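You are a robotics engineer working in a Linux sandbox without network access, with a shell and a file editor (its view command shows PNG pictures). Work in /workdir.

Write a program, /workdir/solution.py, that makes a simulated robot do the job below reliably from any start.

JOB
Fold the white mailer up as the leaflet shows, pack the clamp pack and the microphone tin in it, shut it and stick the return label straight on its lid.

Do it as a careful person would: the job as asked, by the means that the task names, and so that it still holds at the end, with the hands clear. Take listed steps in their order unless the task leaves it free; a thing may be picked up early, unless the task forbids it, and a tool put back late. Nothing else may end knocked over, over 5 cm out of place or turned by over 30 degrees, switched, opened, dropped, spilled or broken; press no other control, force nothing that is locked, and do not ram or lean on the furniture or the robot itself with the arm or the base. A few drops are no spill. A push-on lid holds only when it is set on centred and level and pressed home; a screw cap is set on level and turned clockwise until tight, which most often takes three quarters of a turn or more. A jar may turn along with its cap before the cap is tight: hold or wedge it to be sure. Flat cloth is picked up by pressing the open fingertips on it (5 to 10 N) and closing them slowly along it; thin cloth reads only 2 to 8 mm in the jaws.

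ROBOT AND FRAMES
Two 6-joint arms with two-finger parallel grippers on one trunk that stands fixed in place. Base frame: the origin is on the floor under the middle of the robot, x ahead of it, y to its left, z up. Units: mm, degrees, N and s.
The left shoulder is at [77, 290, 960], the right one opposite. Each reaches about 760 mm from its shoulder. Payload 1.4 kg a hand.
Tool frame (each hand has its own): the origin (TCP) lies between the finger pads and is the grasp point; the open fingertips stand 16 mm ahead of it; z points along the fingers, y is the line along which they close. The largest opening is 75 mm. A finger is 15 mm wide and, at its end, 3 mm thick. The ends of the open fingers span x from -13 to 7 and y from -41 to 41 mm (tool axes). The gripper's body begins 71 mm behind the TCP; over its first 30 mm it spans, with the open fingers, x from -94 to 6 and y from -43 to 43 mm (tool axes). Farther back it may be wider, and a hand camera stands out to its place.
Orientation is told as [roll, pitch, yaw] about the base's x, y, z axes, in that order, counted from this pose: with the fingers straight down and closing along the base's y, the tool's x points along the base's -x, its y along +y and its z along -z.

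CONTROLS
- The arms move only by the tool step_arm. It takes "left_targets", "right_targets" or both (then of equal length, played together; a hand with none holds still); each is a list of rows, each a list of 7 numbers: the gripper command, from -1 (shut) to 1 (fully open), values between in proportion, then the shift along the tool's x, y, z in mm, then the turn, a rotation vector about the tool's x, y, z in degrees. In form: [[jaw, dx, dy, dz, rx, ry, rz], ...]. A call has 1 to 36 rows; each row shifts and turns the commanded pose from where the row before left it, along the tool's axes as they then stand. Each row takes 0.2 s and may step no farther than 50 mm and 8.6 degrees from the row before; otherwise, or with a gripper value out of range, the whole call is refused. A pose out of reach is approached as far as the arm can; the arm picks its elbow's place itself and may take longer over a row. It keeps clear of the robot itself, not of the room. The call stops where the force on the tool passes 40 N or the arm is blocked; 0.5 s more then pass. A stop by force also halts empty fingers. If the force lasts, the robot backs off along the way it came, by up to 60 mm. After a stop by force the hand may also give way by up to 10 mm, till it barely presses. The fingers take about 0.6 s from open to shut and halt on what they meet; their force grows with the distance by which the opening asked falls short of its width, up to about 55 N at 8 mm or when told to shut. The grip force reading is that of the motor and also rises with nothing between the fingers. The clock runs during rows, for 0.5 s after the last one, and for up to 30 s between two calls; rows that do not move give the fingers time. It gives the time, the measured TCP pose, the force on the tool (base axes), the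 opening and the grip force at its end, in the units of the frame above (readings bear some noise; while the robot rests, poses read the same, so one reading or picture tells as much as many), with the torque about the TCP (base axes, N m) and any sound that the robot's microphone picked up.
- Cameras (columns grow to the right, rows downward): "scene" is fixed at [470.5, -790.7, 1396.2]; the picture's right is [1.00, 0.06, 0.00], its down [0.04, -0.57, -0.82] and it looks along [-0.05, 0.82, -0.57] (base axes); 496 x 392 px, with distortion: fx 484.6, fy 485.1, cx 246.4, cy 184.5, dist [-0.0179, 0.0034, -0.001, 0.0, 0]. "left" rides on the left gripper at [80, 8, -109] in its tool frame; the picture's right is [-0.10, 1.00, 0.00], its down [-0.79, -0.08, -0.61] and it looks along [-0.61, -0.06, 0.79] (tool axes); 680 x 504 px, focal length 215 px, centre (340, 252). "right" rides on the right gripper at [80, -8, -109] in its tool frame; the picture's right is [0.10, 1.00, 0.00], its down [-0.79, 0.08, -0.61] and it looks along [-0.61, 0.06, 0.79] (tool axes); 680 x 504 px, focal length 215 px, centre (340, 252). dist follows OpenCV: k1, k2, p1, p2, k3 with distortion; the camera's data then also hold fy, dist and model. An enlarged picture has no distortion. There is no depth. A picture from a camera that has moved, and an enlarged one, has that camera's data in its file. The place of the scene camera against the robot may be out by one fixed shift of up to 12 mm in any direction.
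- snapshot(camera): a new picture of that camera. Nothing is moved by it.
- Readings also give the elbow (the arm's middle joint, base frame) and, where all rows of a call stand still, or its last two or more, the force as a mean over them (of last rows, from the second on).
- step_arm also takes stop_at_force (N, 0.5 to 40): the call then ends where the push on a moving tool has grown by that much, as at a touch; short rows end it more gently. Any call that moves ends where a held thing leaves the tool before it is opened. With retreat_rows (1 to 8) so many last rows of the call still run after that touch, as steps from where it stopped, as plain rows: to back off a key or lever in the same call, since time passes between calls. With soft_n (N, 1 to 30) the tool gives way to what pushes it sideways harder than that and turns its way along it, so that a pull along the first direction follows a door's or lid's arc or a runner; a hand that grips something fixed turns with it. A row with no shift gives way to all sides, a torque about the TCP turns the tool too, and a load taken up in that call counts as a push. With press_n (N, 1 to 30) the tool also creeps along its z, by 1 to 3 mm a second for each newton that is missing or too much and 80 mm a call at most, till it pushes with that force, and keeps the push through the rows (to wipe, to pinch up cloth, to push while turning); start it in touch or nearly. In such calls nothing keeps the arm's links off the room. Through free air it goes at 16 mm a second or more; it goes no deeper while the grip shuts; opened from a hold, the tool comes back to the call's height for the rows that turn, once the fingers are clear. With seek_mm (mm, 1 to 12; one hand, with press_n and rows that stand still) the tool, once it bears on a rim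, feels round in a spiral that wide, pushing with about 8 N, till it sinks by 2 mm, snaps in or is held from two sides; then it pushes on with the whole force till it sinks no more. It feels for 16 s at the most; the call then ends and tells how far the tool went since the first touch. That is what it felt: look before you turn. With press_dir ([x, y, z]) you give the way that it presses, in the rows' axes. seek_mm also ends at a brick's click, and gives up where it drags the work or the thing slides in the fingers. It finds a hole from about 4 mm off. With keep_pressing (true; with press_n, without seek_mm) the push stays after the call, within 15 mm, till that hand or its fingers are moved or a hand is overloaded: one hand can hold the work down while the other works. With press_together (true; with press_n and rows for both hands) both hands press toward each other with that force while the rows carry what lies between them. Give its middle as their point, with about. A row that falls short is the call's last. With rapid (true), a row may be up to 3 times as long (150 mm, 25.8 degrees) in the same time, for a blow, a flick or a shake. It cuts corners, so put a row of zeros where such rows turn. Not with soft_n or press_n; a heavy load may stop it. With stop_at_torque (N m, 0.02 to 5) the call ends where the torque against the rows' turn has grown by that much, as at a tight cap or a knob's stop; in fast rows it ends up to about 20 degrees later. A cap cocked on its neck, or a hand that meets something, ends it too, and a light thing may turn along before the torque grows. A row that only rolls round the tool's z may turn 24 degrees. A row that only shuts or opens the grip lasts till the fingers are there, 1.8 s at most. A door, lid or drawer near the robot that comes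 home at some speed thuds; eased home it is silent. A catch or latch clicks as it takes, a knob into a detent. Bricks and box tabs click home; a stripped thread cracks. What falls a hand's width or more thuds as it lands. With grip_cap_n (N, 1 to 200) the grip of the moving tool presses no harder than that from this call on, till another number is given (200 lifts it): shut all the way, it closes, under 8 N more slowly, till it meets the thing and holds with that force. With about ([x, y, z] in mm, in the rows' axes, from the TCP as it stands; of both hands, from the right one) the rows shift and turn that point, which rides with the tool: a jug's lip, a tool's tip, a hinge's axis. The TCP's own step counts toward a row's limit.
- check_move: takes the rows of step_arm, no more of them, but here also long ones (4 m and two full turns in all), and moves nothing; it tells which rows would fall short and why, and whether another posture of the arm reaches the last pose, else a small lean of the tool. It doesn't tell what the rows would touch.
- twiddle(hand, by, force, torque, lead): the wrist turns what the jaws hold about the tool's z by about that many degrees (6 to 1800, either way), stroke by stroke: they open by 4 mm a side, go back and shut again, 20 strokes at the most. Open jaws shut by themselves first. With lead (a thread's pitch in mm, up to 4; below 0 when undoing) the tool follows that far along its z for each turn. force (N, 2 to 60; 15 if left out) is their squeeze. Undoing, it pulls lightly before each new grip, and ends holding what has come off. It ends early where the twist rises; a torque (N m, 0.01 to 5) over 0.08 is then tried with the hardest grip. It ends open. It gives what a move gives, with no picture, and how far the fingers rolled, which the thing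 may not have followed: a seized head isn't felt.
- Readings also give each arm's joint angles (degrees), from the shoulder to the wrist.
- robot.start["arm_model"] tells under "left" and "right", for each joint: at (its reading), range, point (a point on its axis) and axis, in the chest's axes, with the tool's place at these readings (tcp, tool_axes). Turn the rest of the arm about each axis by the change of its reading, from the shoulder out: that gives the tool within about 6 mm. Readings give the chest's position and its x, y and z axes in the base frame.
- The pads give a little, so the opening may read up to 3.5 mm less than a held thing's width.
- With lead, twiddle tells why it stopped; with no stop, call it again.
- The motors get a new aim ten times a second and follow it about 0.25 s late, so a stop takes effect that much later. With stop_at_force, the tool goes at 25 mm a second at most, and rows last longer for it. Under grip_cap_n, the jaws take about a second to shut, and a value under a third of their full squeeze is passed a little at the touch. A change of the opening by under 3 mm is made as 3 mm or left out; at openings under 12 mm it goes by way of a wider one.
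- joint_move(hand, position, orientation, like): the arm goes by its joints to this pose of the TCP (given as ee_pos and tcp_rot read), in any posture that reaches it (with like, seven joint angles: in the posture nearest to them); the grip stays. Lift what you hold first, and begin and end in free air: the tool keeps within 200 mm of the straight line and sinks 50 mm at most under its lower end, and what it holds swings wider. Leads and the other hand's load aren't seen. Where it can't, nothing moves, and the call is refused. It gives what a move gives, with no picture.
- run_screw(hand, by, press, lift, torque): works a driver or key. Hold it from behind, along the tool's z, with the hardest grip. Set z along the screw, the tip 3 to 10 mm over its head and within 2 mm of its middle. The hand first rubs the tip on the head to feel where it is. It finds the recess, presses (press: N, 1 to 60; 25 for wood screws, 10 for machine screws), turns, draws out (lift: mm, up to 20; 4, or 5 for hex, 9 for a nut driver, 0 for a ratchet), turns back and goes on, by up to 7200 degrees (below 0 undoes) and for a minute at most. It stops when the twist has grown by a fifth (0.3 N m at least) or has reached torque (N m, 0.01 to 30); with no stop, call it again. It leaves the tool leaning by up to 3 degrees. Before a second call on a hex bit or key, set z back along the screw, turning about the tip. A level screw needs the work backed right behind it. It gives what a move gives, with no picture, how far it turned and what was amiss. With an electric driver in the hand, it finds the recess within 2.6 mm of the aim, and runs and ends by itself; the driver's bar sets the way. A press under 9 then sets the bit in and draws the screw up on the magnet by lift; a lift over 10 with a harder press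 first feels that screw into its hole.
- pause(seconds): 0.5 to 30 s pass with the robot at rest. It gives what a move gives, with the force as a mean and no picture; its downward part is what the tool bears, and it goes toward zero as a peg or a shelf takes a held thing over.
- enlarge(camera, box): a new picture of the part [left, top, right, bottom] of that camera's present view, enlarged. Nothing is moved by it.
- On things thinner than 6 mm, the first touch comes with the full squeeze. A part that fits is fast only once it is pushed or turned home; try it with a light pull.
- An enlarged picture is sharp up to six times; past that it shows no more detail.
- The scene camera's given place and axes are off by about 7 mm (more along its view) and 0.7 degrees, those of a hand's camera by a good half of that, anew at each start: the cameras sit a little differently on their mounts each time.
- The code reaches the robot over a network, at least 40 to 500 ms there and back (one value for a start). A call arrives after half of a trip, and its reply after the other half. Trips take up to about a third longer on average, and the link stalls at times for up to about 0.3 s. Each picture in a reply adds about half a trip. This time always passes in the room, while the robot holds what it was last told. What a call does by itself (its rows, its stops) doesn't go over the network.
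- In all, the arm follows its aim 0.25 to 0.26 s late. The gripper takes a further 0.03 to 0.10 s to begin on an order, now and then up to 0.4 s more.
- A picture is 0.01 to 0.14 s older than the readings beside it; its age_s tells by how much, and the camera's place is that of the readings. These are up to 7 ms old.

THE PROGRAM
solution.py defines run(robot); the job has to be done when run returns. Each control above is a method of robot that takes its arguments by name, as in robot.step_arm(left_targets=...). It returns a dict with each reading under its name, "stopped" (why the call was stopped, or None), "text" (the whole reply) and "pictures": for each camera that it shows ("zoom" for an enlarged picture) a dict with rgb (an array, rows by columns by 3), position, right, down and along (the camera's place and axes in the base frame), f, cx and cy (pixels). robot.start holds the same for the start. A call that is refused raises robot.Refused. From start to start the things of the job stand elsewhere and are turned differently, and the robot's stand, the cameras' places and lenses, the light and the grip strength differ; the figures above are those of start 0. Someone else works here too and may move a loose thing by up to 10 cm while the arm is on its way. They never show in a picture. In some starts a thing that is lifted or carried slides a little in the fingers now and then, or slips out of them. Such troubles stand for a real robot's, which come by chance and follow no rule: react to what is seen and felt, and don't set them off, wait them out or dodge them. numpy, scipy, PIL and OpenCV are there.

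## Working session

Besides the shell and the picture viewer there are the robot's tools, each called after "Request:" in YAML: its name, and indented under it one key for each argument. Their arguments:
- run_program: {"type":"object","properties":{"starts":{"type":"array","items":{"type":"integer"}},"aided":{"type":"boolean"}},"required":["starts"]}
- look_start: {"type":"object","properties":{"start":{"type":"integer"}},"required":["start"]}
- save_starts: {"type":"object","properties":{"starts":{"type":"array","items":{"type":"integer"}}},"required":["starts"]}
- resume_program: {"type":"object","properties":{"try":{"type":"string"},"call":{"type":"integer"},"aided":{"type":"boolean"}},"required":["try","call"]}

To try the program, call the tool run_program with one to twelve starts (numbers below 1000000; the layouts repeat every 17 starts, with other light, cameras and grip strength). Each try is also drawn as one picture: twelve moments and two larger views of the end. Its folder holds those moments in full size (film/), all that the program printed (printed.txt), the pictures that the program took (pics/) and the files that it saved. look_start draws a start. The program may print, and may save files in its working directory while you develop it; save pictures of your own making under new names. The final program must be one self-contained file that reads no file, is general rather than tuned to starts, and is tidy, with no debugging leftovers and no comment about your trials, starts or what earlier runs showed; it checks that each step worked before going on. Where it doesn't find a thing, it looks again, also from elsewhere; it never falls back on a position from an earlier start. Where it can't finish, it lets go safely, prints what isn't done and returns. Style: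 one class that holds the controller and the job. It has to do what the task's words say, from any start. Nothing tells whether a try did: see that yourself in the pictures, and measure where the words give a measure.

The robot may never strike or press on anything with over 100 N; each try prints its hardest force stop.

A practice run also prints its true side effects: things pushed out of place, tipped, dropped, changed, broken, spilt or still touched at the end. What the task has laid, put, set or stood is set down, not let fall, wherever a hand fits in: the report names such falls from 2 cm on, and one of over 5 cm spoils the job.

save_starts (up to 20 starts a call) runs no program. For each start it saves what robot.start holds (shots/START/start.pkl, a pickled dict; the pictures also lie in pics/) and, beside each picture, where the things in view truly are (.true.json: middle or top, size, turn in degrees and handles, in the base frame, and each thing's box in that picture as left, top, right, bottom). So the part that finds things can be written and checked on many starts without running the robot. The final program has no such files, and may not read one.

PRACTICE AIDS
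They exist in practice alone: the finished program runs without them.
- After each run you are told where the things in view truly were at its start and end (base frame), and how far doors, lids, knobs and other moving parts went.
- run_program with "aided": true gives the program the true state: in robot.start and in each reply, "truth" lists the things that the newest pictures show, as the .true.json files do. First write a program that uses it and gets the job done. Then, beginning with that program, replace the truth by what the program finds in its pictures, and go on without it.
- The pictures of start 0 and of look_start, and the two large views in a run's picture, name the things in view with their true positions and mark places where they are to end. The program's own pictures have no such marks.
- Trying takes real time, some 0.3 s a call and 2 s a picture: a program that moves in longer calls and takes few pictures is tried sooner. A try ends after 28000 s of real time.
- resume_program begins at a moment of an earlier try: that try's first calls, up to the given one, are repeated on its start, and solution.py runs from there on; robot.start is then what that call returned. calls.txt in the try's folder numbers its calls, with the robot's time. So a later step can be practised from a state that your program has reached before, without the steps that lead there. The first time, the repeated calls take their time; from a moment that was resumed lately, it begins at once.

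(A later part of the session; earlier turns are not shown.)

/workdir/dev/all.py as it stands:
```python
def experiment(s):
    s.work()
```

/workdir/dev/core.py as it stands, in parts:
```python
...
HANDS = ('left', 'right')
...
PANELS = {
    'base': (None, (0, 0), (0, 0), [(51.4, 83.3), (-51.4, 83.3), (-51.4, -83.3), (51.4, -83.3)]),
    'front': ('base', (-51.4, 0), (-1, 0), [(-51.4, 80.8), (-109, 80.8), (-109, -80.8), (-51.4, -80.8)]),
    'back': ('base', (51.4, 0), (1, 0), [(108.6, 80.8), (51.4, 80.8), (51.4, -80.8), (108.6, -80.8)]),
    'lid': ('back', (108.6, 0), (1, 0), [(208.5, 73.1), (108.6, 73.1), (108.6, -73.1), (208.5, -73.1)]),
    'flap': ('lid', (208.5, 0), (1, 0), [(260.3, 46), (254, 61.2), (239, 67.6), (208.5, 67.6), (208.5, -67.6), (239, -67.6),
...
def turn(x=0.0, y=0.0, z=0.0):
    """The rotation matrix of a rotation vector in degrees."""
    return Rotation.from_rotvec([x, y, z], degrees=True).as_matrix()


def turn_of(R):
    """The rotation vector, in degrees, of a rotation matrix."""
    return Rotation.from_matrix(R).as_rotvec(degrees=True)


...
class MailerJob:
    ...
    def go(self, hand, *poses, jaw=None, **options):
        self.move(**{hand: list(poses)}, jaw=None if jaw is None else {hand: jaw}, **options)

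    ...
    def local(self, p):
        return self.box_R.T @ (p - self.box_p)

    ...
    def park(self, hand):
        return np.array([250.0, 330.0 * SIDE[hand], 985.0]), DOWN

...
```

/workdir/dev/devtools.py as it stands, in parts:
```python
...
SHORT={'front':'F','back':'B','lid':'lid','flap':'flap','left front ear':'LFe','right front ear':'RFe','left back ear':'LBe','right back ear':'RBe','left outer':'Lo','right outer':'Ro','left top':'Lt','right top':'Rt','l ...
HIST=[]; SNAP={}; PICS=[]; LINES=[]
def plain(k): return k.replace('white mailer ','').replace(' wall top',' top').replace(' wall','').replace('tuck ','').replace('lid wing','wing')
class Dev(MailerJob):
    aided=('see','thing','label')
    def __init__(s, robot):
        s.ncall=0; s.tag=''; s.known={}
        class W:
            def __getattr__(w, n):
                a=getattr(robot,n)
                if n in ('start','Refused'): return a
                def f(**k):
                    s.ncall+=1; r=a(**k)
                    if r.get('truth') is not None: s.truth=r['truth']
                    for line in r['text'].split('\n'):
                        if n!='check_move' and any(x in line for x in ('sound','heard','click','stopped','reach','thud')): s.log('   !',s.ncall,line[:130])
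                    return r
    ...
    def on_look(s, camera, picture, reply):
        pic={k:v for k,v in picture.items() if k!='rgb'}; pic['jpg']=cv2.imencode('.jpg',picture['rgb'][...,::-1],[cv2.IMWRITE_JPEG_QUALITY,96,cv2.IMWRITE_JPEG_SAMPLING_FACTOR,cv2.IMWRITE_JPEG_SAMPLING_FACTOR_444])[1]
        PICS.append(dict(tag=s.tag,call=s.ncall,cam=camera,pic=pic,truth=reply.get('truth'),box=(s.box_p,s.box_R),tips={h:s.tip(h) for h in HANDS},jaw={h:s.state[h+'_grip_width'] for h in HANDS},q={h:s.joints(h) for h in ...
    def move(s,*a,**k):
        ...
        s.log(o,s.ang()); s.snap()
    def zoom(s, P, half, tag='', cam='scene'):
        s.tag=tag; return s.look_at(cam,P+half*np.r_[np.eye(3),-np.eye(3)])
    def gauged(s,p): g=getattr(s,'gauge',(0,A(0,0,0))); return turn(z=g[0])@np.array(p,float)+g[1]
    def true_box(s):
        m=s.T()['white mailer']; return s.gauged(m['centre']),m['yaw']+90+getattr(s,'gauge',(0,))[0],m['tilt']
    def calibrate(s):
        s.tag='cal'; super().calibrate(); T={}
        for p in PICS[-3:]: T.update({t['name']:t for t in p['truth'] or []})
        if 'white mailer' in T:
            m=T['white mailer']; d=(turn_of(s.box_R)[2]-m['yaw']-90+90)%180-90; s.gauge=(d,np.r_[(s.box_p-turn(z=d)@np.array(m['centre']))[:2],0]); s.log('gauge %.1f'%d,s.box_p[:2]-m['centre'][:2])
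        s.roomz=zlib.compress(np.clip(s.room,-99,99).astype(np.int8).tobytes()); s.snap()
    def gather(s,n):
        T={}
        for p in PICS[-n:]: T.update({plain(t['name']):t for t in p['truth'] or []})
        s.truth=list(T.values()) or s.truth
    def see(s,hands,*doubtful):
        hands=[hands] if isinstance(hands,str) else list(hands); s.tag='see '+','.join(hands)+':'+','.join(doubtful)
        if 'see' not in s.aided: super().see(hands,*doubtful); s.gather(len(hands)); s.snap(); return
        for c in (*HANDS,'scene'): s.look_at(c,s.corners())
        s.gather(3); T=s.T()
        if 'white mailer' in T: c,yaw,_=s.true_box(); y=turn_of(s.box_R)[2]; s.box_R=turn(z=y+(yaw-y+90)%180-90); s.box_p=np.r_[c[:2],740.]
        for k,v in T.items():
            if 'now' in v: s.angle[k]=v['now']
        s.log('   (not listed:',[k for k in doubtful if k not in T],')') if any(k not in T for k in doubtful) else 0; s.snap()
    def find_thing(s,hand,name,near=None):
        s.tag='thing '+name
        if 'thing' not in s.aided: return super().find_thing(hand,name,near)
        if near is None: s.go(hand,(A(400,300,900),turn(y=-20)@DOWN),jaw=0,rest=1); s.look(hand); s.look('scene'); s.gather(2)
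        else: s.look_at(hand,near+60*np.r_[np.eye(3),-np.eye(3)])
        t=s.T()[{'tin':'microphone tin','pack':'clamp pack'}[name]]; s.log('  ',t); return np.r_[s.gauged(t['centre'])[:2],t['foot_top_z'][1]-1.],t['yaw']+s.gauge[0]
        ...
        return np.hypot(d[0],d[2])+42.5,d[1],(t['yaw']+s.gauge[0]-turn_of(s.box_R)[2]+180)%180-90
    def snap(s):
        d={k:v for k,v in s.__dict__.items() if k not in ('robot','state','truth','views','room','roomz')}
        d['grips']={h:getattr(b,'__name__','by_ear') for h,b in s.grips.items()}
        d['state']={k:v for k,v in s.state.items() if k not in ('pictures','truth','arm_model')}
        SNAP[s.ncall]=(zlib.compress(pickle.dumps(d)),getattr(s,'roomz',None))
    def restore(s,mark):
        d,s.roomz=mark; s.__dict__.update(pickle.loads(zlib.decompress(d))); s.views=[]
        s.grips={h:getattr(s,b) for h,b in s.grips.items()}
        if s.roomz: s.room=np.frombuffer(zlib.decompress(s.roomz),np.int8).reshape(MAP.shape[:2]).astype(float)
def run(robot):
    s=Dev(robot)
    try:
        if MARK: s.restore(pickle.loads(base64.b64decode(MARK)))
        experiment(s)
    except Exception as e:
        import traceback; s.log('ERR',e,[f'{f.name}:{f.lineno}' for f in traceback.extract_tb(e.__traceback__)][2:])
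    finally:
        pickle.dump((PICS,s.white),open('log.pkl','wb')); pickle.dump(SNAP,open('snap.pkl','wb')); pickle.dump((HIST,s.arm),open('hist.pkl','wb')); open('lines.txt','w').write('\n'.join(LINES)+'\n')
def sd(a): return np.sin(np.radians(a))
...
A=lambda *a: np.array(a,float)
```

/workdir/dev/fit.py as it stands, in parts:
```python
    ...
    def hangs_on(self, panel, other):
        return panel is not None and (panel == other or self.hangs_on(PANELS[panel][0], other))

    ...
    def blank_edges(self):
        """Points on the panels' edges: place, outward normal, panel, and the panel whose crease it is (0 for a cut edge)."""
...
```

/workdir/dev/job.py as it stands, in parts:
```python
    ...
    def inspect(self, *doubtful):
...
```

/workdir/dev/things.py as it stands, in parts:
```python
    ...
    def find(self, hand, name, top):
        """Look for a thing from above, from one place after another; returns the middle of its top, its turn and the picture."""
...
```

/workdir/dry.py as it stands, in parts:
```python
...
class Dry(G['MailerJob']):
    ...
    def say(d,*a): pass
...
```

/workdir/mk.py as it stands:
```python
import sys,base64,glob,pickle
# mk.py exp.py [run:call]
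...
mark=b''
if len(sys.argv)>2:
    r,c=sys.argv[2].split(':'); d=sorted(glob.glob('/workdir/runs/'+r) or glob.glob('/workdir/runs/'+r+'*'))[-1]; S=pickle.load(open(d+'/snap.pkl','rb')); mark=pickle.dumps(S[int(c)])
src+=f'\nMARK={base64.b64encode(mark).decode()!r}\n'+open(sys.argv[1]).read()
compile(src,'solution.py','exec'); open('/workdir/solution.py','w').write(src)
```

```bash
                           key=lambda g: np.linalg.norm(turn_of(away.T @ turn(z=g[0]) @ DOWN)) + 3 * g[1])
        grips = [(turn(z=bearing) @ turn(y=-lean) @ DOWN, width) for lean in (PACKING_LEAN, 20, 38) for bearing, width in grips]
        grips = (grip for grip in grips if self.reaches(hand, [(p + z * UP, grip[0]) for z in (100, -16, 40)]))
        grips = list(islice(grips, 1 + attempt // 2))
        if not grips:
            raise RuntimeError('the %s is out of reach' % name)
        R, width = grips[-1]
        self.go(hand, (p + 90 * UP, R), (p + 30 * UP, R), jaw=min(width + 26, OPEN), rest=1)
        self.settle(hand, p + 30 * UP, R, within=2)
        near, turned = self.refind(hand, name, p, yaw)
        R = R if round_ else turn(z=turned) @ R
        self.go(hand, *[(self.goal[hand][0] + near - p - z * UP, R) for z in (15, 36)], step=6, rest=1)
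        self.settle(hand, near - 12 * UP, R, within=2, tries=2)
        self.go(hand, jaw=0, rest=2, grip_cap_n=12)
        self.say('picked', hand)
        if abs(self.width(hand) - width) > 6:
            raise RuntimeError('the fingers missed the %s' % name)
        return self.width(hand), (near - 12 * UP, R)

    def set_down(self, hand, p, R):
        self.go(hand, (p + 23 * UP, R), *self.touch(hand, p, R, -4 * UP), step=12, rest=1)
        self.say('set', hand)
        self.go(hand, jaw=self.width(hand) + 10, rest=2, grip_cap_n=200)
        p, back = self.tip(hand)[0], -R[:, 2] * [1, 1, 0]
        self.go(hand, (p, R), (p + 10 * back + 40 * UP, R), (p + 30 * back + 110 * UP, R), step=15, rest=1)

    def put_in(self, hand, name, v, attempt):
        """Carry a thing low to the mailer and set it down in it; if the hand is stopped, the thing is put back."""
        width, (home, taken) = self.pick(hand, name, attempt)
        R = self.slanted(hand, 0, np.degrees(np.arccos(-taken[2, 2])))
        try:
            self.lift(hand, 45)
            for path in ([(-6, SIDE[hand] * 175, 50)], [(-6, SIDE[hand] * 140, 88), (-6, v, 88)]):
                self.go(hand, *[self.pose(place, R) for place in path], step=20, rest=1)
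                self.say('carried', hand)
                if self.width(hand) < width - 8:
                    raise RuntimeError('the %s has slipped out of the fingers' % name)
            self.settle(hand, *self.goal[hand][:2], within=2)
            self.set_down(hand, self.goal[hand][0] * [1, 1, 0] + (TABLE + 7) * UP, R)
        except RuntimeError:
            if self.jaw[hand] < 5 and self.width(hand) > 10:
                self.lift(hand, 95)
                self.go(hand, (home + 85 * UP, taken), step=20)
                self.set_down(hand, home, taken)
            raise

    def pack(self, name, v):
        for attempt in range(6):
            self.attempt(self.put_in, 'left', name, v, attempt)
            if self.is_packed(name, self.inspect()):
                return
        raise RuntimeError('the %s is not in the mailer' % name)

    # ---------------------------------------------------------------- the label

    def take_label(self, hand):
        """Pinch the end of the label that stands out from its feeder and peel it off; returns the hand's stance to it."""
        middle, yaw = self.find_label(hand)
        M = turn(z=yaw)
        for lean, skew in product((45, 38, 30, 22), (0, 12, 24, 32)):
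            stance = turn(x=-skew) @ turn(z=90) @ DOWN
            p, R, along = middle + M @ [-29, 0, 0], M @ turn(y=-lean) @ stance, M @ turn(y=-lean) @ -UP
            above, stance = [(p - 30 * along + 40 * UP, R), (p - 30 * along, R)], turn(y=-45) @ stance
            if self.reaches(hand, above + [(p, R), (p + M @ [-5, 0, 80], R), self.pose((-10, SIDE[hand] * 150, 170), self.box_R @ stance),
                                           self.pose((-45, 0, 70), self.box_R @ stance)]):
                break
        self.go(hand, *above, jaw=44, rest=1)
        self.settle(hand, *above[1], within=2)
        middle, turned = self.refind(hand, 'return label', middle, yaw)
        M, R, shift = turn(z=turned) @ M, turn(z=turned) @ R, middle + turn(z=turned) @ M @ [-29, 0, 0] - p
        self.go(hand, (self.goal[hand][0] + shift + 30 * along, R), step=10, rest=1)
        self.settle(hand, p + shift, R, within=2, tries=2)
        self.go(hand, jaw=0, rest=2)
        self.say('pinch', hand)
        self.go(hand, (p + shift + M @ [-3, 0, 30], R), (p + shift + M @ [-5, 0, 80], R), step=8)
        return stance

    def show_label(self, hand, stance):
        """Show the label to the other hand's camera; returns how far it reaches past the tips, its offset and its skew."""
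        R = self.box_R @ stance
        self.go(hand, self.pose((-10, SIDE[hand] * 150, 170), R))
        sheet = self.box_R @ turn(y=-45) @ np.array([[0, 0, 1], [0, 1, 0], [-1, 0, 0]])
        for roll in (-70, -55, -40, 0):
            pose = self.pose((-12, SIDE[hand] * 15, LID_TOP + 100), turn(*(roll * -sheet[:, 0])) @ R)
            if self.reaches(hand, [pose]):
                break
        self.go(hand, pose, rest=1)
        p, shown = self.tip(hand)
        axes = shown @ R.T @ sheet
        picture = self.look_at(OTHER[hand], p + 30 * axes[:, 0], 85)
        score, middle, skew = self.match(picture, 'return label', p + 30 * axes[:, 0], 25, 1, range(-25, 26), axes)
        along, across, _ = (middle - p) @ axes
        self.log('   held %.2f' % score, roll, along, across, skew)
        if score < 0.35:
            raise RuntimeError('the label is not in the fingers')
        along, across, _ = turn(z=-skew) @ [along, across, 0]
        return along + 42.5, across, turn(*(-skew * sheet[:, 2])) @ R

    def stick_label(self, hand):
        """Lay the label on the lid from its far end, hold it there with the other hand and let go."""
        other = OTHER[hand]
        length, v, R = self.show_label(hand, self.take_label(hand))
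        self.go(hand, self.pose((-12, 0, LID_TOP + 90), R), rest=1)
        self.see([self.view(other)])
        slopes = np.radians([65, 48, 35, 20, 6])
        arc = [self.pose((42.5 - length * np.cos(a), -v, LID_TOP + length * np.sin(a)), R) for a in slopes]
        self.go(hand, arc[0], step=8, rest=1)
        self.settle(hand, *arc[0][:2], within=1.5)
        self.say('over', hand)
        self.go(hand, *[(p + self.goal[hand][0] - arc[0][0], R) for p, *_ in arc[1:]], step=5, rest=1)
        self.say('laid', hand)
        finger = self.slanted(other, 52, -12, 45)
        self.go(other, self.pose((18, SIDE[other] * 60, 140), finger), self.pose((18, 0, LID_TOP + 20), finger), jaw=0, rest=1)
        self.settle(other, *self.goal[other][:2], within=3, tries=1)
        self.go(other, *self.touch(other, *self.pose((18, 0, LID_TOP + 2), finger, -6 * UP)), rest=2)
        self.go(hand, jaw=12, rest=2)
        self.go(hand, self.pose((-55, 0, LID_TOP + 16), R), self.pose((-75, 0, LID_TOP + 36), R), step=6)
        self.go(hand, self.pose((-60, SIDE[hand] * 110, 130), R))
        self.aside(hand, 0)
        self.lift(other, 120)

    def label_on_lid(self):
        """The middle of the label on the lid and its turn, both in the mailer's frame, or None."""
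        score, p, yaw = max((self.match(picture, 'return label', self.at(0, 0, LID_TOP + 1), 30, 1, range(-20, 21), self.box_R)
                             for picture in self.inspect('lid')), key=lambda found: found[0])
        self.log('   on lid %.2f' % score, self.local(p), yaw)
        return (self.local(p), yaw) if score > 0.25 else None

    def smooth_label(self, hand, v):
        """Press the label down all over."""
        R = self.slanted(hand, 12, 10, 0)
        self.go(hand, self.pose((0, v, 120), R), self.pose((0, v, LID_TOP + 16), R), jaw=24, rest=1)
        self.settle(hand, *self.goal[hand][:2], within=2, tries=2)
        for u in (0, 17, 34, -17, -34):
            self.go(hand, *self.touch(hand, *self.pose((u, v, LID_TOP + 2), R, -7 * UP)), rest=2)
            self.go(hand, self.pose((u, v, LID_TOP + 14), R))
        self.lift(hand, 120)

    def label(self):
        for _ in range(4):
            self.attempt(self.stick_label, 'right')
            found = self.label_on_lid()
            if found:
                self.attempt(self.smooth_label, 'left', found[0][1])
                found = self.label_on_lid()
                if not found or abs(found[1]) > 5 or self.angle['lid'] < 85:
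                    break
                return
        raise RuntimeError('the label is not straight on the shut lid')

    # ---------------------------------------------------------------- the job

    def inspect(self, *doubtful):
        """Put the free hands aside and look at the mailer, twice with each if panels are in doubt; returns the pictures."""
        pictures = []
        for h in HANDS:
            if h not in self.grips:
                rolled = abs(self.box_R[:, 1] @ self.goal[h][1][:, 0]) > 0.4
                if doubtful:
                    self.aside(h, *([80] if rolled else [0, 80]))
                    pictures.append(self.view(h))
                self.aside(h, *([80, 0] if rolled and not doubtful else [0]))
                pictures.append(self.view(h))
        self.see(pictures, *doubtful)
        return pictures

    def let_go(self, *hands):
        """Open the fingers and draw the hands back the way that they came, a hand that holds the mailer last."""
        for h in sorted(hands, key=lambda h: h in self.grips):
            self.grips.pop(h, None)
            p, R = self.tip(h)
            back = unit(UP - R[:, 2])
            for step in (dict(jaw=min(OPEN, self.width(h) + 25), rest=2, grip_cap_n=200), dict(step=15)):
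                with suppress(RuntimeError):
                    self.go(h, (p + ('step' in step) * max(30, (TABLE + 130 - p[2]) / back[2]) * back, R), **step)

    def attempt(self, step, *arguments, hands=HANDS):
        """Run a step; if it meets with trouble, these hands let go."""
        try:
            step(*arguments)
            return True
        except RuntimeError as trouble:
            print('trouble:', trouble)
            self.say('trouble in %s: %s' % (step.__name__, trouble), *HANDS)
            self.let_go(*hands)
            return False

    def achieve(self, panel, least, step, *arguments, tries=4, also=()):
        """Repeat a step till the pictures show the panel at this angle at least."""
        for _ in range(tries):
            self.attempt(step, *arguments)
            self.inspect(panel, *also)
            self.say('> ' + panel)
            if self.angle[panel] >= least:
                return
        raise RuntimeError('the %s is not folded' % panel)

    def steady(self, hand, by, place):
        """Have this hand, and no other, hold the mailer by its front wall, at this place."""
        if OTHER[hand] in self.grips or self.grips.get(hand, by) != by:
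            for h in list(self.grips):
                self.release(h)
            self.inspect()
        if hand not in self.grips:
            self.aside(hand, 80)
            self.grip(hand, by, self.angle['front'])
        self.bring(hand, 90, place)

    def bring(self, hand, angle, place):
        if np.linalg.norm(place - self.box_p) > 12 or abs(turn_of(self.box_R)[2]) > 4:
            self.carry(hand, angle, place)
            self.inspect()

    def take_bearings(self):
        for _ in range(3):
            self.locate_blank()
            if self.attempt(self.calibrate):
                return
        raise RuntimeError('the hands cannot be gauged against the blank')

    def square_blank(self):
        """Steer the flat blank to the working place, unless it lies there."""
        for _ in range(5):
            target = self.place_for(378, -8)
            self.log('target', target, 'from', self.box_p, turn_of(self.box_R)[2])
            if np.linalg.norm(target - self.box_p) < 18 and abs(turn_of(self.box_R)[2]) < 6:
                return
            self.attempt(self.steer, target)
            self.locate_blank()
        raise RuntimeError('the blank cannot be brought to the working place')

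    def prise_front(self):
        if np.linalg.norm(self.place_for(378, -8) - self.box_p) > 28 or abs(turn_of(self.box_R)[2]) > 10:
            self.square_blank()
        self.prise('right', (-109, -45), (-1, 0), (0, -1), 44)
        self.angle['front'] = 20

    def front_ear(self, hand):
        holder = OTHER[hand]
        self.steady(holder, self.by_front, self.place_for(378, -8))
        self.go(holder, self.by_front(holder, 82, 6))
        self.angle['front'] = 82
        self.fold_ear(hand, 'front')
        self.go(holder, self.by_front(holder, 90, 3))
        self.angle['front'] = 90

    def back_ear(self, hand):
        spots = [(u, SIDE[hand] * 215) for u in (80, 130, 180)] * (hand == 'right')
        self.steady(OTHER[hand], self.by_front, self.place_for(378, -8, hand=spots))
        if self.angle[hand + ' back ear'] < 25:
            self.crease_ear(hand, OTHER[hand])
        else:
            self.fold_ear(hand, 'back')

    def raise_back(self):
        if 'right' in self.grips:
            self.let_go('right')
            self.inspect('back')
        self.steady('left', self.by_front, self.place_for(352, -8))
        self.go('left', self.by_front('left', 90, 3))
        self.lift_back('right')
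        self.release('left')

    def hand_over(self):
        """Take the latched left wall from the hand that has held the back wall up."""
        self.grip('left', self.by_side, 90, 30)
        if 'right' in self.grips:
            self.release('right')

    def close_side(self, hand, tilt, place):
        """Roll a side wall over its ears and work it till its tab clicks into the slot."""
        holder, clicks = OTHER[hand], self.clicks
        outer, top, inner = (hand + ' ' + panel for panel in ('outer', 'top', 'inner'))
        for _ in range(5):
            if self.angle[outer] + self.angle[top] + self.angle[inner] < 225:
                self.bring(holder, 85 if hand == 'left' else 90, place)
                if not self.attempt(self.roll_side, hand, tilt, hands=[hand]):
                    self.inspect(outer, top, inner)
                    continue
            else:
                self.go(hand, self.pose((-20, SIDE[hand] * 80, 100), self.slanted(hand, 0, 30)), jaw=50)
            self.attempt(self.latch, hand, clicks, hands=[hand])
            if self.clicks > clicks:
                self.angle.update({'front': 90, 'back': 90, outer: 90, top: 83, inner: 97})
                self.inspect(outer)
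            else:
                self.inspect(outer, top, inner)
            self.say('> ' + outer)
            if self.clicks > clicks and self.angle[outer] > 82:
                return
        raise RuntimeError('the %s wall is not latched' % hand)

    def latch(self, hand, clicks):
        self.squeeze(hand)
        self.go(hand, self.pose((0, SIDE[hand] * 80, 100), self.slanted(hand, 0, 30)))
        if self.box_p[0] < 365:
            self.bring(OTHER[hand], 90, self.place_for(380, 0, back=100, left=100))
        if self.clicks == clicks:
            self.press_home(hand)

    def wing(self, hand):
        holder = OTHER[hand]
        self.steady(holder, self.by_rim, self.place_for(388, 42, back=100, left=100, right=100))
        self.go(holder, self.by_rim(holder, 90, 6))
        self.aside(hand, 80)
        if self.angle[hand + ' wing'] < 25:
            self.crease(hand, self.by_wing, 102)
            self.angle[hand + ' wing'] = 50
        else:
            self.fold_wing(hand)

    def over_flap(self):
        """Hold the mailer with the left hand and bring the right one above the upright lid; returns its pose."""
        self.steady('left', self.by_rim, self.place_for(388, 42, back=100, left=100, right=100))
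        self.go('left', self.by_rim('left', 90, 6))
        self.aside('right', 80)
        high = self.pose((40, -130, 225), self.slanted('right', 40, 0, 90))
        self.go('right', high)
        return high

    def crease_flap(self):
        high = self.over_flap()
        self.crease('right', self.by_flap, 92)
        self.angle['flap'] = 45
        self.go('right', high)

    def shut(self):
        self.over_flap()
        self.fold_flap('right')
        self.release('left')
        self.aside('left', 80, 0)
        self.lead_in('right', 'left')
        self.press_lid('left', 'right')

    def fold_up(self):
        self.take_bearings()
        self.square_blank()
        self.take_bearings()
        self.achieve('front', 10, self.prise_front, tries=6)
        self.achieve('front', 84, self.raise_front, also=('left front ear', 'right front ear'))
        for hand in HANDS:
            self.achieve(hand + ' front ear', 84, self.front_ear, hand)
            self.achieve(hand + ' back ear', 84, self.back_ear, hand, tries=6)
        self.achieve('back', 72, self.raise_back)
        self.close_side('left', 13, self.place_for(378, -8, back=100, left=220))
        self.achieve('left outer', 82, self.hand_over)
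        self.close_side('right', 24, self.place_for(380, 35, back=100, left=100))
        self.release('left')
        self.inspect()

    def close_lid(self):
        for hand in HANDS:
            self.achieve(hand + ' wing', 82, self.wing, hand, tries=6)
        self.achieve('flap', 25, self.crease_flap)
        self.achieve('lid', 85, self.shut, tries=3, also=('flap',))

    def work(self):
        steps = [('fold the mailer up', self.fold_up), ('pack the clamp pack', partial(self.pack, 'clamp pack', -29)),
                 ('pack the microphone tin', partial(self.pack, 'microphone tin', 28)), ('shut the mailer', self.close_lid),
                 ('stick the label on', self.label)]
        try:
            while steps:
                steps[0][1]()
                steps.pop(0)
        except RuntimeError as trouble:
            print('Stopped: %s. Not done: %s.' % (trouble, ', '.join(name for name, _ in steps)))
            self.say('STOPPED %s' % trouble)
            self.let_go(*HANDS)
        for h in HANDS:
            self.attempt(partial(self.go, h, self.park(h), step=40), hands=())
E
sed -i 's/^from functools import partial/from contextlib import suppress\nfrom functools import partial/; s/^from itertools import product/from itertools import islice, product/' dev/core.py; cat dry.py | head -80
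```

```text
# dry.py layout[,layout] [lim] [exp.py]: run the job on a perfect fake robot, report clearances per call
import sys,types,traceback
exec(open('/workdir/dev/plan.py').read())
src=''.join(open('/workdir/dev/'+f).read() for f in ('core.py','see.py','fit.py','things.py','fold.py','job.py','devtools.py'))+'\nMARK=""\n'+open(sys.argv[3] if len(sys.argv)>3 else '/workdir/dev/all.py').read()
G={}; exec(src,G); ROOMS=pickle.load(open('/workdir/tmp/rooms.pkl','rb'))
def short(a): return {v:a[k] for k,v in G['SHORT'].items()}
class Dry(G['MailerJob']):
    lim=float(sys.argv[2]) if len(sys.argv)>2 else 4
    def __init__(d,k):
        d.q={}; d.ncall=0; d.out={}; d.k=k
        super().__init__(Rb); d.state=dict(d.state); d.room,d.T,d.box_p,d.box_R=ROOMS[k]; d.obst=[]
        t=d.T['return label']; M=turn(z=(t['yaw']+180)%180-90); d.label=(A(*t['centre']),M); d.obst.append(('feeder',d.label[0]+M@A(41,0,-38),M,A(60,59,37.5)))
        a,b=[A(*d.T[n]['centre']) for n in ('clamp pack','microphone tin')]; M=turn(z=np.degrees(np.arctan2(*(a-b)[1::-1])))
        d.obst+=[('tray',(a+b)/2-A(0,0,8),M,A(100,55,4)),('pack',a,M,A(22,28,8.5)),('tin',b,M,A(23,23,8.5))]
        for h in HANDS: d.goal[h]=d.full(d.park(h)); d.q[h]=ik(h,*d.park(h))[0]
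        d.cur={h:(*d.tip(h),0) for h in HANDS}
    def joints(d,h): return d.q[h] if h in d.q else super().joints(h)
    def tip(d,h): return d.goal[h][:2] if hasattr(d,'goal') else super().tip(h)
    def body(d,P,r): return min((boxd([P[:,0]-165,np.abs(P[:,2]-875)-15,np.abs(P[:,1])-420])-r)[:-16].min(),(boxd([np.hypot(P[:,0]-60,np.abs(P[:,1])-300)-55,np.abs(P[:,2]-950)-70])-r)[:-22].min())
    def reaches(d,h,poses):
        T=d.track(h,poses,40,8); q=d.joints(h)
        for p,R,j in T or []:
            q=d.solve(h,p,R,q)[0]
            if d.body(*hand_pts(s,h,p+R@TIP,R,j,q)[:2])<8: return False
        return T is not None
    def move(d,left=None,right=None,jaw=None,step=30.,swing=7.,rest=0,**o):
        st=[f for f in traceback.extract_stack()[1:-1] if f.name not in('go','experiment','work','achieve','settle')]; where=' '.join(f.name for f in st[-2:])+f':{st[-1].lineno}'
        d.ncall+=1; d.jaw.update(jaw or {}); paths={h:p for h,p in zip(HANDS,(left,right)) if p}; T={h:d.track(h,p,step,swing) for h,p in paths.items()}; w={}
        for h in T:
            if T[h] is None: w[h[0]+'UNREACH']=-[k for k in range(len(paths[h])) if d.track(h,paths[h][:k+1],step,swing) is None][0]; T[h]=[]; d.q[h]=ik(h,*paths[h][-1][:2])[0]
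        s.box_p,s.box_R=d.box_p,d.box_R; n=max([len(t) for t in T.values()]+[0])
        X=card(short(d.angle)); names=np.concatenate([[n]*len(x) for n,x in X.items()]); Xw=np.concatenate(list(X.values()))
        for k in range(n):
            for h in T:
                if T[h]:
                    p,R,j=T[h][min(k,len(T[h])-1)]; d.q[h]=d.solve(h,p,R,d.joints(h))[0]; d.cur[h]=(p+R@TIP,R,j)
            for h in T if (n-1-k)%2==0 else []:
                o_=G['OTHER'][h]; P,r,dep=hand_pts(s,h,*d.cur[h],d.joints(h)); f,b,_=hand_sdf(s,o_,*d.goal[o_][:2],d.jaw[o_],d.joints(o_),P) if o_ not in T else hand_sdf(s,o_,*d.cur[o_],d.joints(o_),P)
                c=[('arm',(np.minimum(f,b)-r).min()),('board',d.body(P,r)-4),('joint',d.margin(h,d.joints(h))+1)]
                c+=[(nm,(boxd((np.abs((P-c0)@M)-hs).T)-r).min()) for nm,c0,M,hs in d.obst if 'pick' not in where and 'take_label' not in where and 'pack' not in where]
                if st[-1].name in ('aside','flap','stick_label','take_label','pick') or 'back=' in (st[-1].line or ''):
                    f,b,_=hand_sdf(s,h,*d.cur[h],d.joints(h),Xw); c.append((':'+names[np.minimum(f+4,b).argmin()],np.minimum(f+4,b).min()))
                for nm,v in c: w[h[0]+nm]=min(w.get(h[0]+nm,999),v)
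        for h in paths:
            d.goal[h]=d.full(paths[h][-1]); d.jaw[h]=d.cur[h][2]; d.cur[h]=(*d.goal[h][:2],d.jaw[h])
        for h in HANDS: d.state[h+'_grip_width']=getattr(d,'w',51)
        for k,v in w.items():
            if v<d.lim: OUT.setdefault((where,k),{}).setdefault(d.k,[]).append(v)
    def say(d,*a): pass
    def log(d,*a):
        if 'trouble' in a[0]: print(d.k,*a)
    def see(d,*a): pass
    def calibrate(d):
        for h in HANDS: d.go(h,d.park(h))
    locate_blank=calibrate
    def find_thing(d,h,n,near=None):
        if near is None: d.go(h,(A(400,300,900),turn(y=-20)@DOWN),jaw=0)
        t=d.T[{'tin':'microphone tin','pack':'clamp pack'}[n]]; return A(*t['centre'][:2],760),t['yaw']
    def pick(d,h,n): d.w=super().pick(h,n); d.state[h+'_grip_width']=d.w; return d.w
    def holds_thing(d,*a): return True
    def find_label(d,h): d.go(h,(A(390,-320,940),turn(y=-15)@DOWN),jaw=0); return d.label
    def held_label(d,h): return 72,0,0
OUT={}
for k in (range(17) if sys.argv[1]=='all' else eval('['+sys.argv[1]+']')):
    d=Dry(k)
    try: G['experiment'](d)
    except Exception as e: print(k,'ERR',e,[f'{f.name}:{f.lineno}' for f in traceback.extract_tb(e.__traceback__)][2:])
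for (where,k),v in OUT.items(): print(where,k,' '.join(f'{n}:{min(x):.0f}' for n,x in v.items()) if len(v)<7 else f'x{len(v)} {min(map(min,v.values())):.0f}..{max(map(min,v.values())):.0f}')
```

```bash
cd /workdir; python3 - <<'E'
s=open('dev/devtools.py').read()
a=s.index("    def gather(s,n):"); b=s.index("    def snap(s):")
s=s[:a]+'''    def gather(s,n):
        T={}
        for p in PICS[-n:]: T.update({plain(t['name']):t for t in p['truth'] or []})
        s.truth=list(T.values()) or s.truth
    def see(s,pictures,*doubtful):
        n=len(pictures); SEES.append(dict(pics=list(range(len(PICS)-n,len(PICS))),doubt=doubtful,box=(s.box_p,s.box_R),ang=dict(s.angle))); s.gather(n); p0=s.box_p
        try: super().see(pictures,*doubtful)
        finally:
            T=s.T(); e=''
            if 'white mailer' in T: c,y,t=s.true_box(); c=s.local(c); e=f"err {c[0]:.0f},{c[1]:.0f},{(y-turn_of(s.box_R)[2]+90)%180-90:.0f}"
            s.log(f"{s.ncall:3d}   see q{s.quality:.2f} moved {np.linalg.norm(s.box_p-p0):.0f} {e}",' '.join(f"{SHORT[k]}={s.angle[k]:.0f}"+(f"/{T[k]['now']:.0f}" if k in T else '') for k in doubtful)); s.snap()
    def match(s,picture,name,*a):
        r=super().match(picture,name,*a); k=[i for i,p in enumerate(PICS) if p['pic']['p'] is picture['p']]
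        MATCHES.append((k[-1] if k else None,name,a,r)); t=k and {t['name']:t for t in PICS[k[-1]]['truth'] or []}.get(name)
        if t: s.log(f"{s.ncall:3d}   match {name} {r[0]:.2f} err",s.box_R.T@(r[1]-s.gauged(t['centre'])),'true yaw %.0f tilt %.0f'%(t['yaw']+s.gauge[0]-turn_of(s.box_R)[2],t['tilt']))
        return r
    def force(s,h): return np.array(s.state[h+'_ft_force'])
'''+s[b:]
s=s.replace("    aided=('see','thing','label')\n","    quality=0\n").replace("HIST=[];","HIST=[]; SEES=[]; MATCHES=[];").replace("'room','roomz')}","'room','roomz','rim','carries')}")
s=s.replace("s.views=[]\n","s.views=[]; s.rim=s.blank_edges(); s.carries=np.array([[s.hangs_on(b,a) for b in PANELS] for a in PANELS])\n")
s=s.replace("pickle.dump((PICS,s.white),open('log.pkl','wb'))","pickle.dump((PICS,s.white,SEES,MATCHES),open('log.pkl','wb'))")
s=s.replace("    def zoom(s, P, half, tag='', cam='scene'):\n        s.tag=tag; return s.look_at(cam,P+half*np.r_[np.eye(3),-np.eye(3)])\n","    def zoom(s, P, half, cam='scene'): return s.look_at(cam,P,half) if cam!='scene' else s.look('scene')\n")
s=s.replace("s.tag='cal'; super().calibrate(); T={}","super().calibrate(); T={}").replace("PICS.append(dict(tag=s.tag,","import sys as _s; f=_s._getframe(); names=[]\n        while f: names.append(f.f_code.co_name); f=f.f_back\n        s.tag=' '.join([n for n in names if n not in ('on_look','look','look_at','view','<listcomp>','<genexpr>')][:2][::-1])\n        PICS.append(dict(tag=s.tag,")
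open('dev/devtools.py','w').write(s)
s=open('dev/job.py').read()
s=s.replace("(step.__name__, trouble)","(getattr(step, '__name__', ''), trouble)"); open('dev/job.py','w').write(s)
s=open('dry.py').read()
a=s.index("    def say(d,*a)"); b=s.index("OUT={}")
s=s[:a]+'''    def say(d,*a):
        if 'trouble' in a[0] or 'STOP' in a[0]: print(d.k,a[0])
        if a[0]=='squeezed': d.clicks+=1
    def log(d,*a): pass
    def see(d,*a): pass
    def view(d,*a): return {}
    def look(d,*a): return {}
    look_at=look
    def calibrate(d):
        for h in HANDS: d.go(h,d.park(h))
    locate_blank=calibrate
    def steer(d,target): super().steer(target); d.box_p,d.box_R=target,np.eye(3)
    def match(d,pic,n,origin,*a):
        if len(a)>3: return 1,origin,0
        t=d.T[n]; return 1,A(*t['centre'][:2],origin[2]),(t['yaw'] if n!='return label' else (t['yaw']+180)%180-90)
    def refind(d,h,n,p,yaw):
        d.w=48 if 'tin' in n else 40 if abs((d.goal[h][1][:,1]@turn(z=yaw)[:,0]))<0.5 else 56; print(d.k,'grip 56') if d.w==56 and 'pack' in n else 0; return p,0
    def is_packed(d,*a): return True
    def find_label(d,h): return d.find(h,'return label',815.5)[:2]
    def label_on_lid(d): d.inspect('lid'); return A(0,0,0),0
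'''+s[b:]
s=s.replace("if 'pick' not in where and 'take_label' not in where and 'pack' not in where","if not any(x in where for x in ('pick','take_label','put_in','set_down'))").replace("('go','experiment','work','achieve','settle')","('go','experiment','work','achieve','settle','attempt')").replace("('aside','flap','stick_label','take_label','pick')","('aside','over_flap','stick_label','take_label','show_label','pick','find')")
open('dry.py','w').write(s)
E
grep -n "frame\|exec\|open(" dev/plan.py | head; time python3 dry.py 0,4,10,16 2 2>&1 | cut -c1-170
```

```text
1:# offline design toolkit: exec(open('dev/plan.py').read())
3:exec(open('/workdir/dev/core.py').read())
22:def frames(ang):
30:    R,t=frames(ang)[n]; return R@A(u,v,z)+t
61:class Rb: start=pickle.load(open('/workdir/shots/0/start.pkl','rb'))
73:    Fr=frames(ang); X={n:PTS[n]@R.T+t for n,(R,t) in Fr.items()}
77:    """pl in box frame; returns dict of clearances"""
91:    """body leans toward azimuth az (box frame, 0=+u back, 90=left, 180=robot); roll 0: camera on top, 180: underneath"""
98:        for n,(R,t) in frames(ang).items():
Traceback (most recent call last):
  File "/workdir/dry.py", line 3, in <module>
    exec(open('/workdir/dev/plan.py').read())
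    ~~~~^^^^^^^^^^^^^^^^^^^^^^^^^^^^^^^^^^^^^
  File "<string>", line 62, in <module>
  File "<string>", line 102, in __init__
AttributeError: 'MailerJob' object has no attribute 'blank_edges'
real	0m0.703s
user	0m0.592s
sys	0m0.120s
```

```bash
cd /workdir; sed -i "3s#.*#exec(''.join(open('/workdir/dev/'+f).read() for f in ('core.py','fit.py')))#" dev/plan.py; (python3 dry.py 0,1,2,3,4,5,6,7 2 > tmp/d1.txt 2>&1 &  python3 dry.py 8,9,10,11,12,13,14,15,16 2 > tmp/d2.txt 2>&1; wait); cut -c1-150 tmp/d1.txt; echo; cut -c1-150 tmp/d2.txt
```

```text
0 ERR 'tuple' object is not callable ['work:1593']
1 grip 56
1 ERR 'tuple' object is not callable ['work:1593']
2 ERR 'tuple' object is not callable ['work:1593']
3 ERR 'tuple' object is not callable ['work:1593']
4 ERR 'tuple' object is not callable ['work:1593']
5 ERR 'tuple' object is not callable ['work:1593']
6 grip 56
6 ERR 'tuple' object is not callable ['work:1593']
7 grip 56
7 ERR 'tuple' object is not callable ['work:1593']
crease_flap over_flap:1545 l:Lo x8 2..2
shut over_flap:1545 l:Lo x8 2..2
raise_front hold:841 ltray 6:-9
raise_front hold:841 ltin 6:-1
raise_front lift:845 ltray 6:-2

8 ERR 'tuple' object is not callable ['work:1593']
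9 ERR 'tuple' object is not callable ['work:1593']
10 ERR 'tuple' object is not callable ['work:1593']
11 ERR 'tuple' object is not callable ['work:1593']
12 ERR 'tuple' object is not callable ['work:1593']
13 grip 56
13 ERR 'tuple' object is not callable ['work:1593']
14 ERR 'tuple' object is not callable ['work:1593']
15 ERR 'tuple' object is not callable ['work:1593']
16 ERR 'tuple' object is not callable ['work:1593']
crease_flap over_flap:1545 l:Lo x9 2..2
shut over_flap:1545 l:Lo x9 2..2
steer steer:869 lboard 10:0
back_ear crease_ear:1025 rfeeder 10:-4 12:2
close_side roll_side:1091 lboard 10:1
close_side roll_side:1093 lboard 10:1
close_side roll_side:1095 lboard 10:1
fold_up raise_front:929 rfeeder 12:-1
fold_up raise_front:931 rfeeder 12:-1
back_ear crease_ear:1023 rfeeder 12:-3
raise_front hold:841 ltray 13:-2
fold_ear sweep:824 rfeeder 16:1
```

```bash
cd /workdir; sed -i 's/d\.label\b/d.lab/g' dry.py; (python3 dry.py 0,1,2,3,4,5,6,7 2 > tmp/d1.txt 2>&1 &  python3 dry.py 8,9,10,11,12,13,14,15,16 2 > tmp/d2.txt 2>&1; wait); cat tmp/d1.txt tmp/d2.txt | grep -v -E "raise_front|crease_ear|roll_side|grip 56|over_flap" | cut -c1-150
```

```text
0 ERR list index out of range ['work:1600', 'attempt:1410', 'go:271', 'move:27']
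1 ERR list index out of range ['work:1600', 'attempt:1410', 'go:271', 'move:27']
2 ERR list index out of range ['work:1600', 'attempt:1410', 'go:271', 'move:27']
3 ERR list index out of range ['work:1600', 'attempt:1410', 'go:271', 'move:27']
4 ERR list index out of range ['work:1600', 'attempt:1410', 'go:271', 'move:27']
5 ERR list index out of range ['work:1600', 'attempt:1410', 'go:271', 'move:27']
6 ERR list index out of range ['work:1600', 'attempt:1410', 'go:271', 'move:27']
7 ERR list index out of range ['work:1600', 'attempt:1410', 'go:271', 'move:27']
label stick_label:1345 l:lid x8 -0..-0
8 ERR list index out of range ['work:1600', 'attempt:1410', 'go:271', 'move:27']
9 ERR list index out of range ['work:1600', 'attempt:1410', 'go:271', 'move:27']
10 ERR list index out of range ['work:1600', 'attempt:1410', 'go:271', 'move:27']
11 ERR list index out of range ['work:1600', 'attempt:1410', 'go:271', 'move:27']
12 ERR list index out of range ['work:1600', 'attempt:1410', 'go:271', 'move:27']
13 ERR list index out of range ['work:1600', 'attempt:1410', 'go:271', 'move:27']
14 ERR list index out of range ['work:1600', 'attempt:1410', 'go:271', 'move:27']
15 ERR list index out of range ['work:1600', 'attempt:1410', 'go:271', 'move:27']
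16 ERR list index out of range ['work:1600', 'attempt:1410', 'go:271', 'move:27']
label stick_label:1345 l:lid x9 -0..1
steer steer:869 lboard 10:0
label stick_label:1345 l:B 15:-1
fold_ear sweep:824 rfeeder 16:1
```

```bash
cd /workdir; sed -i "s/('go','experiment','work','achieve','settle','attempt')/('go','experiment','achieve','settle','attempt')/" dry.py; python3 mk.py dev/all.py
```

```text
(no output)
```

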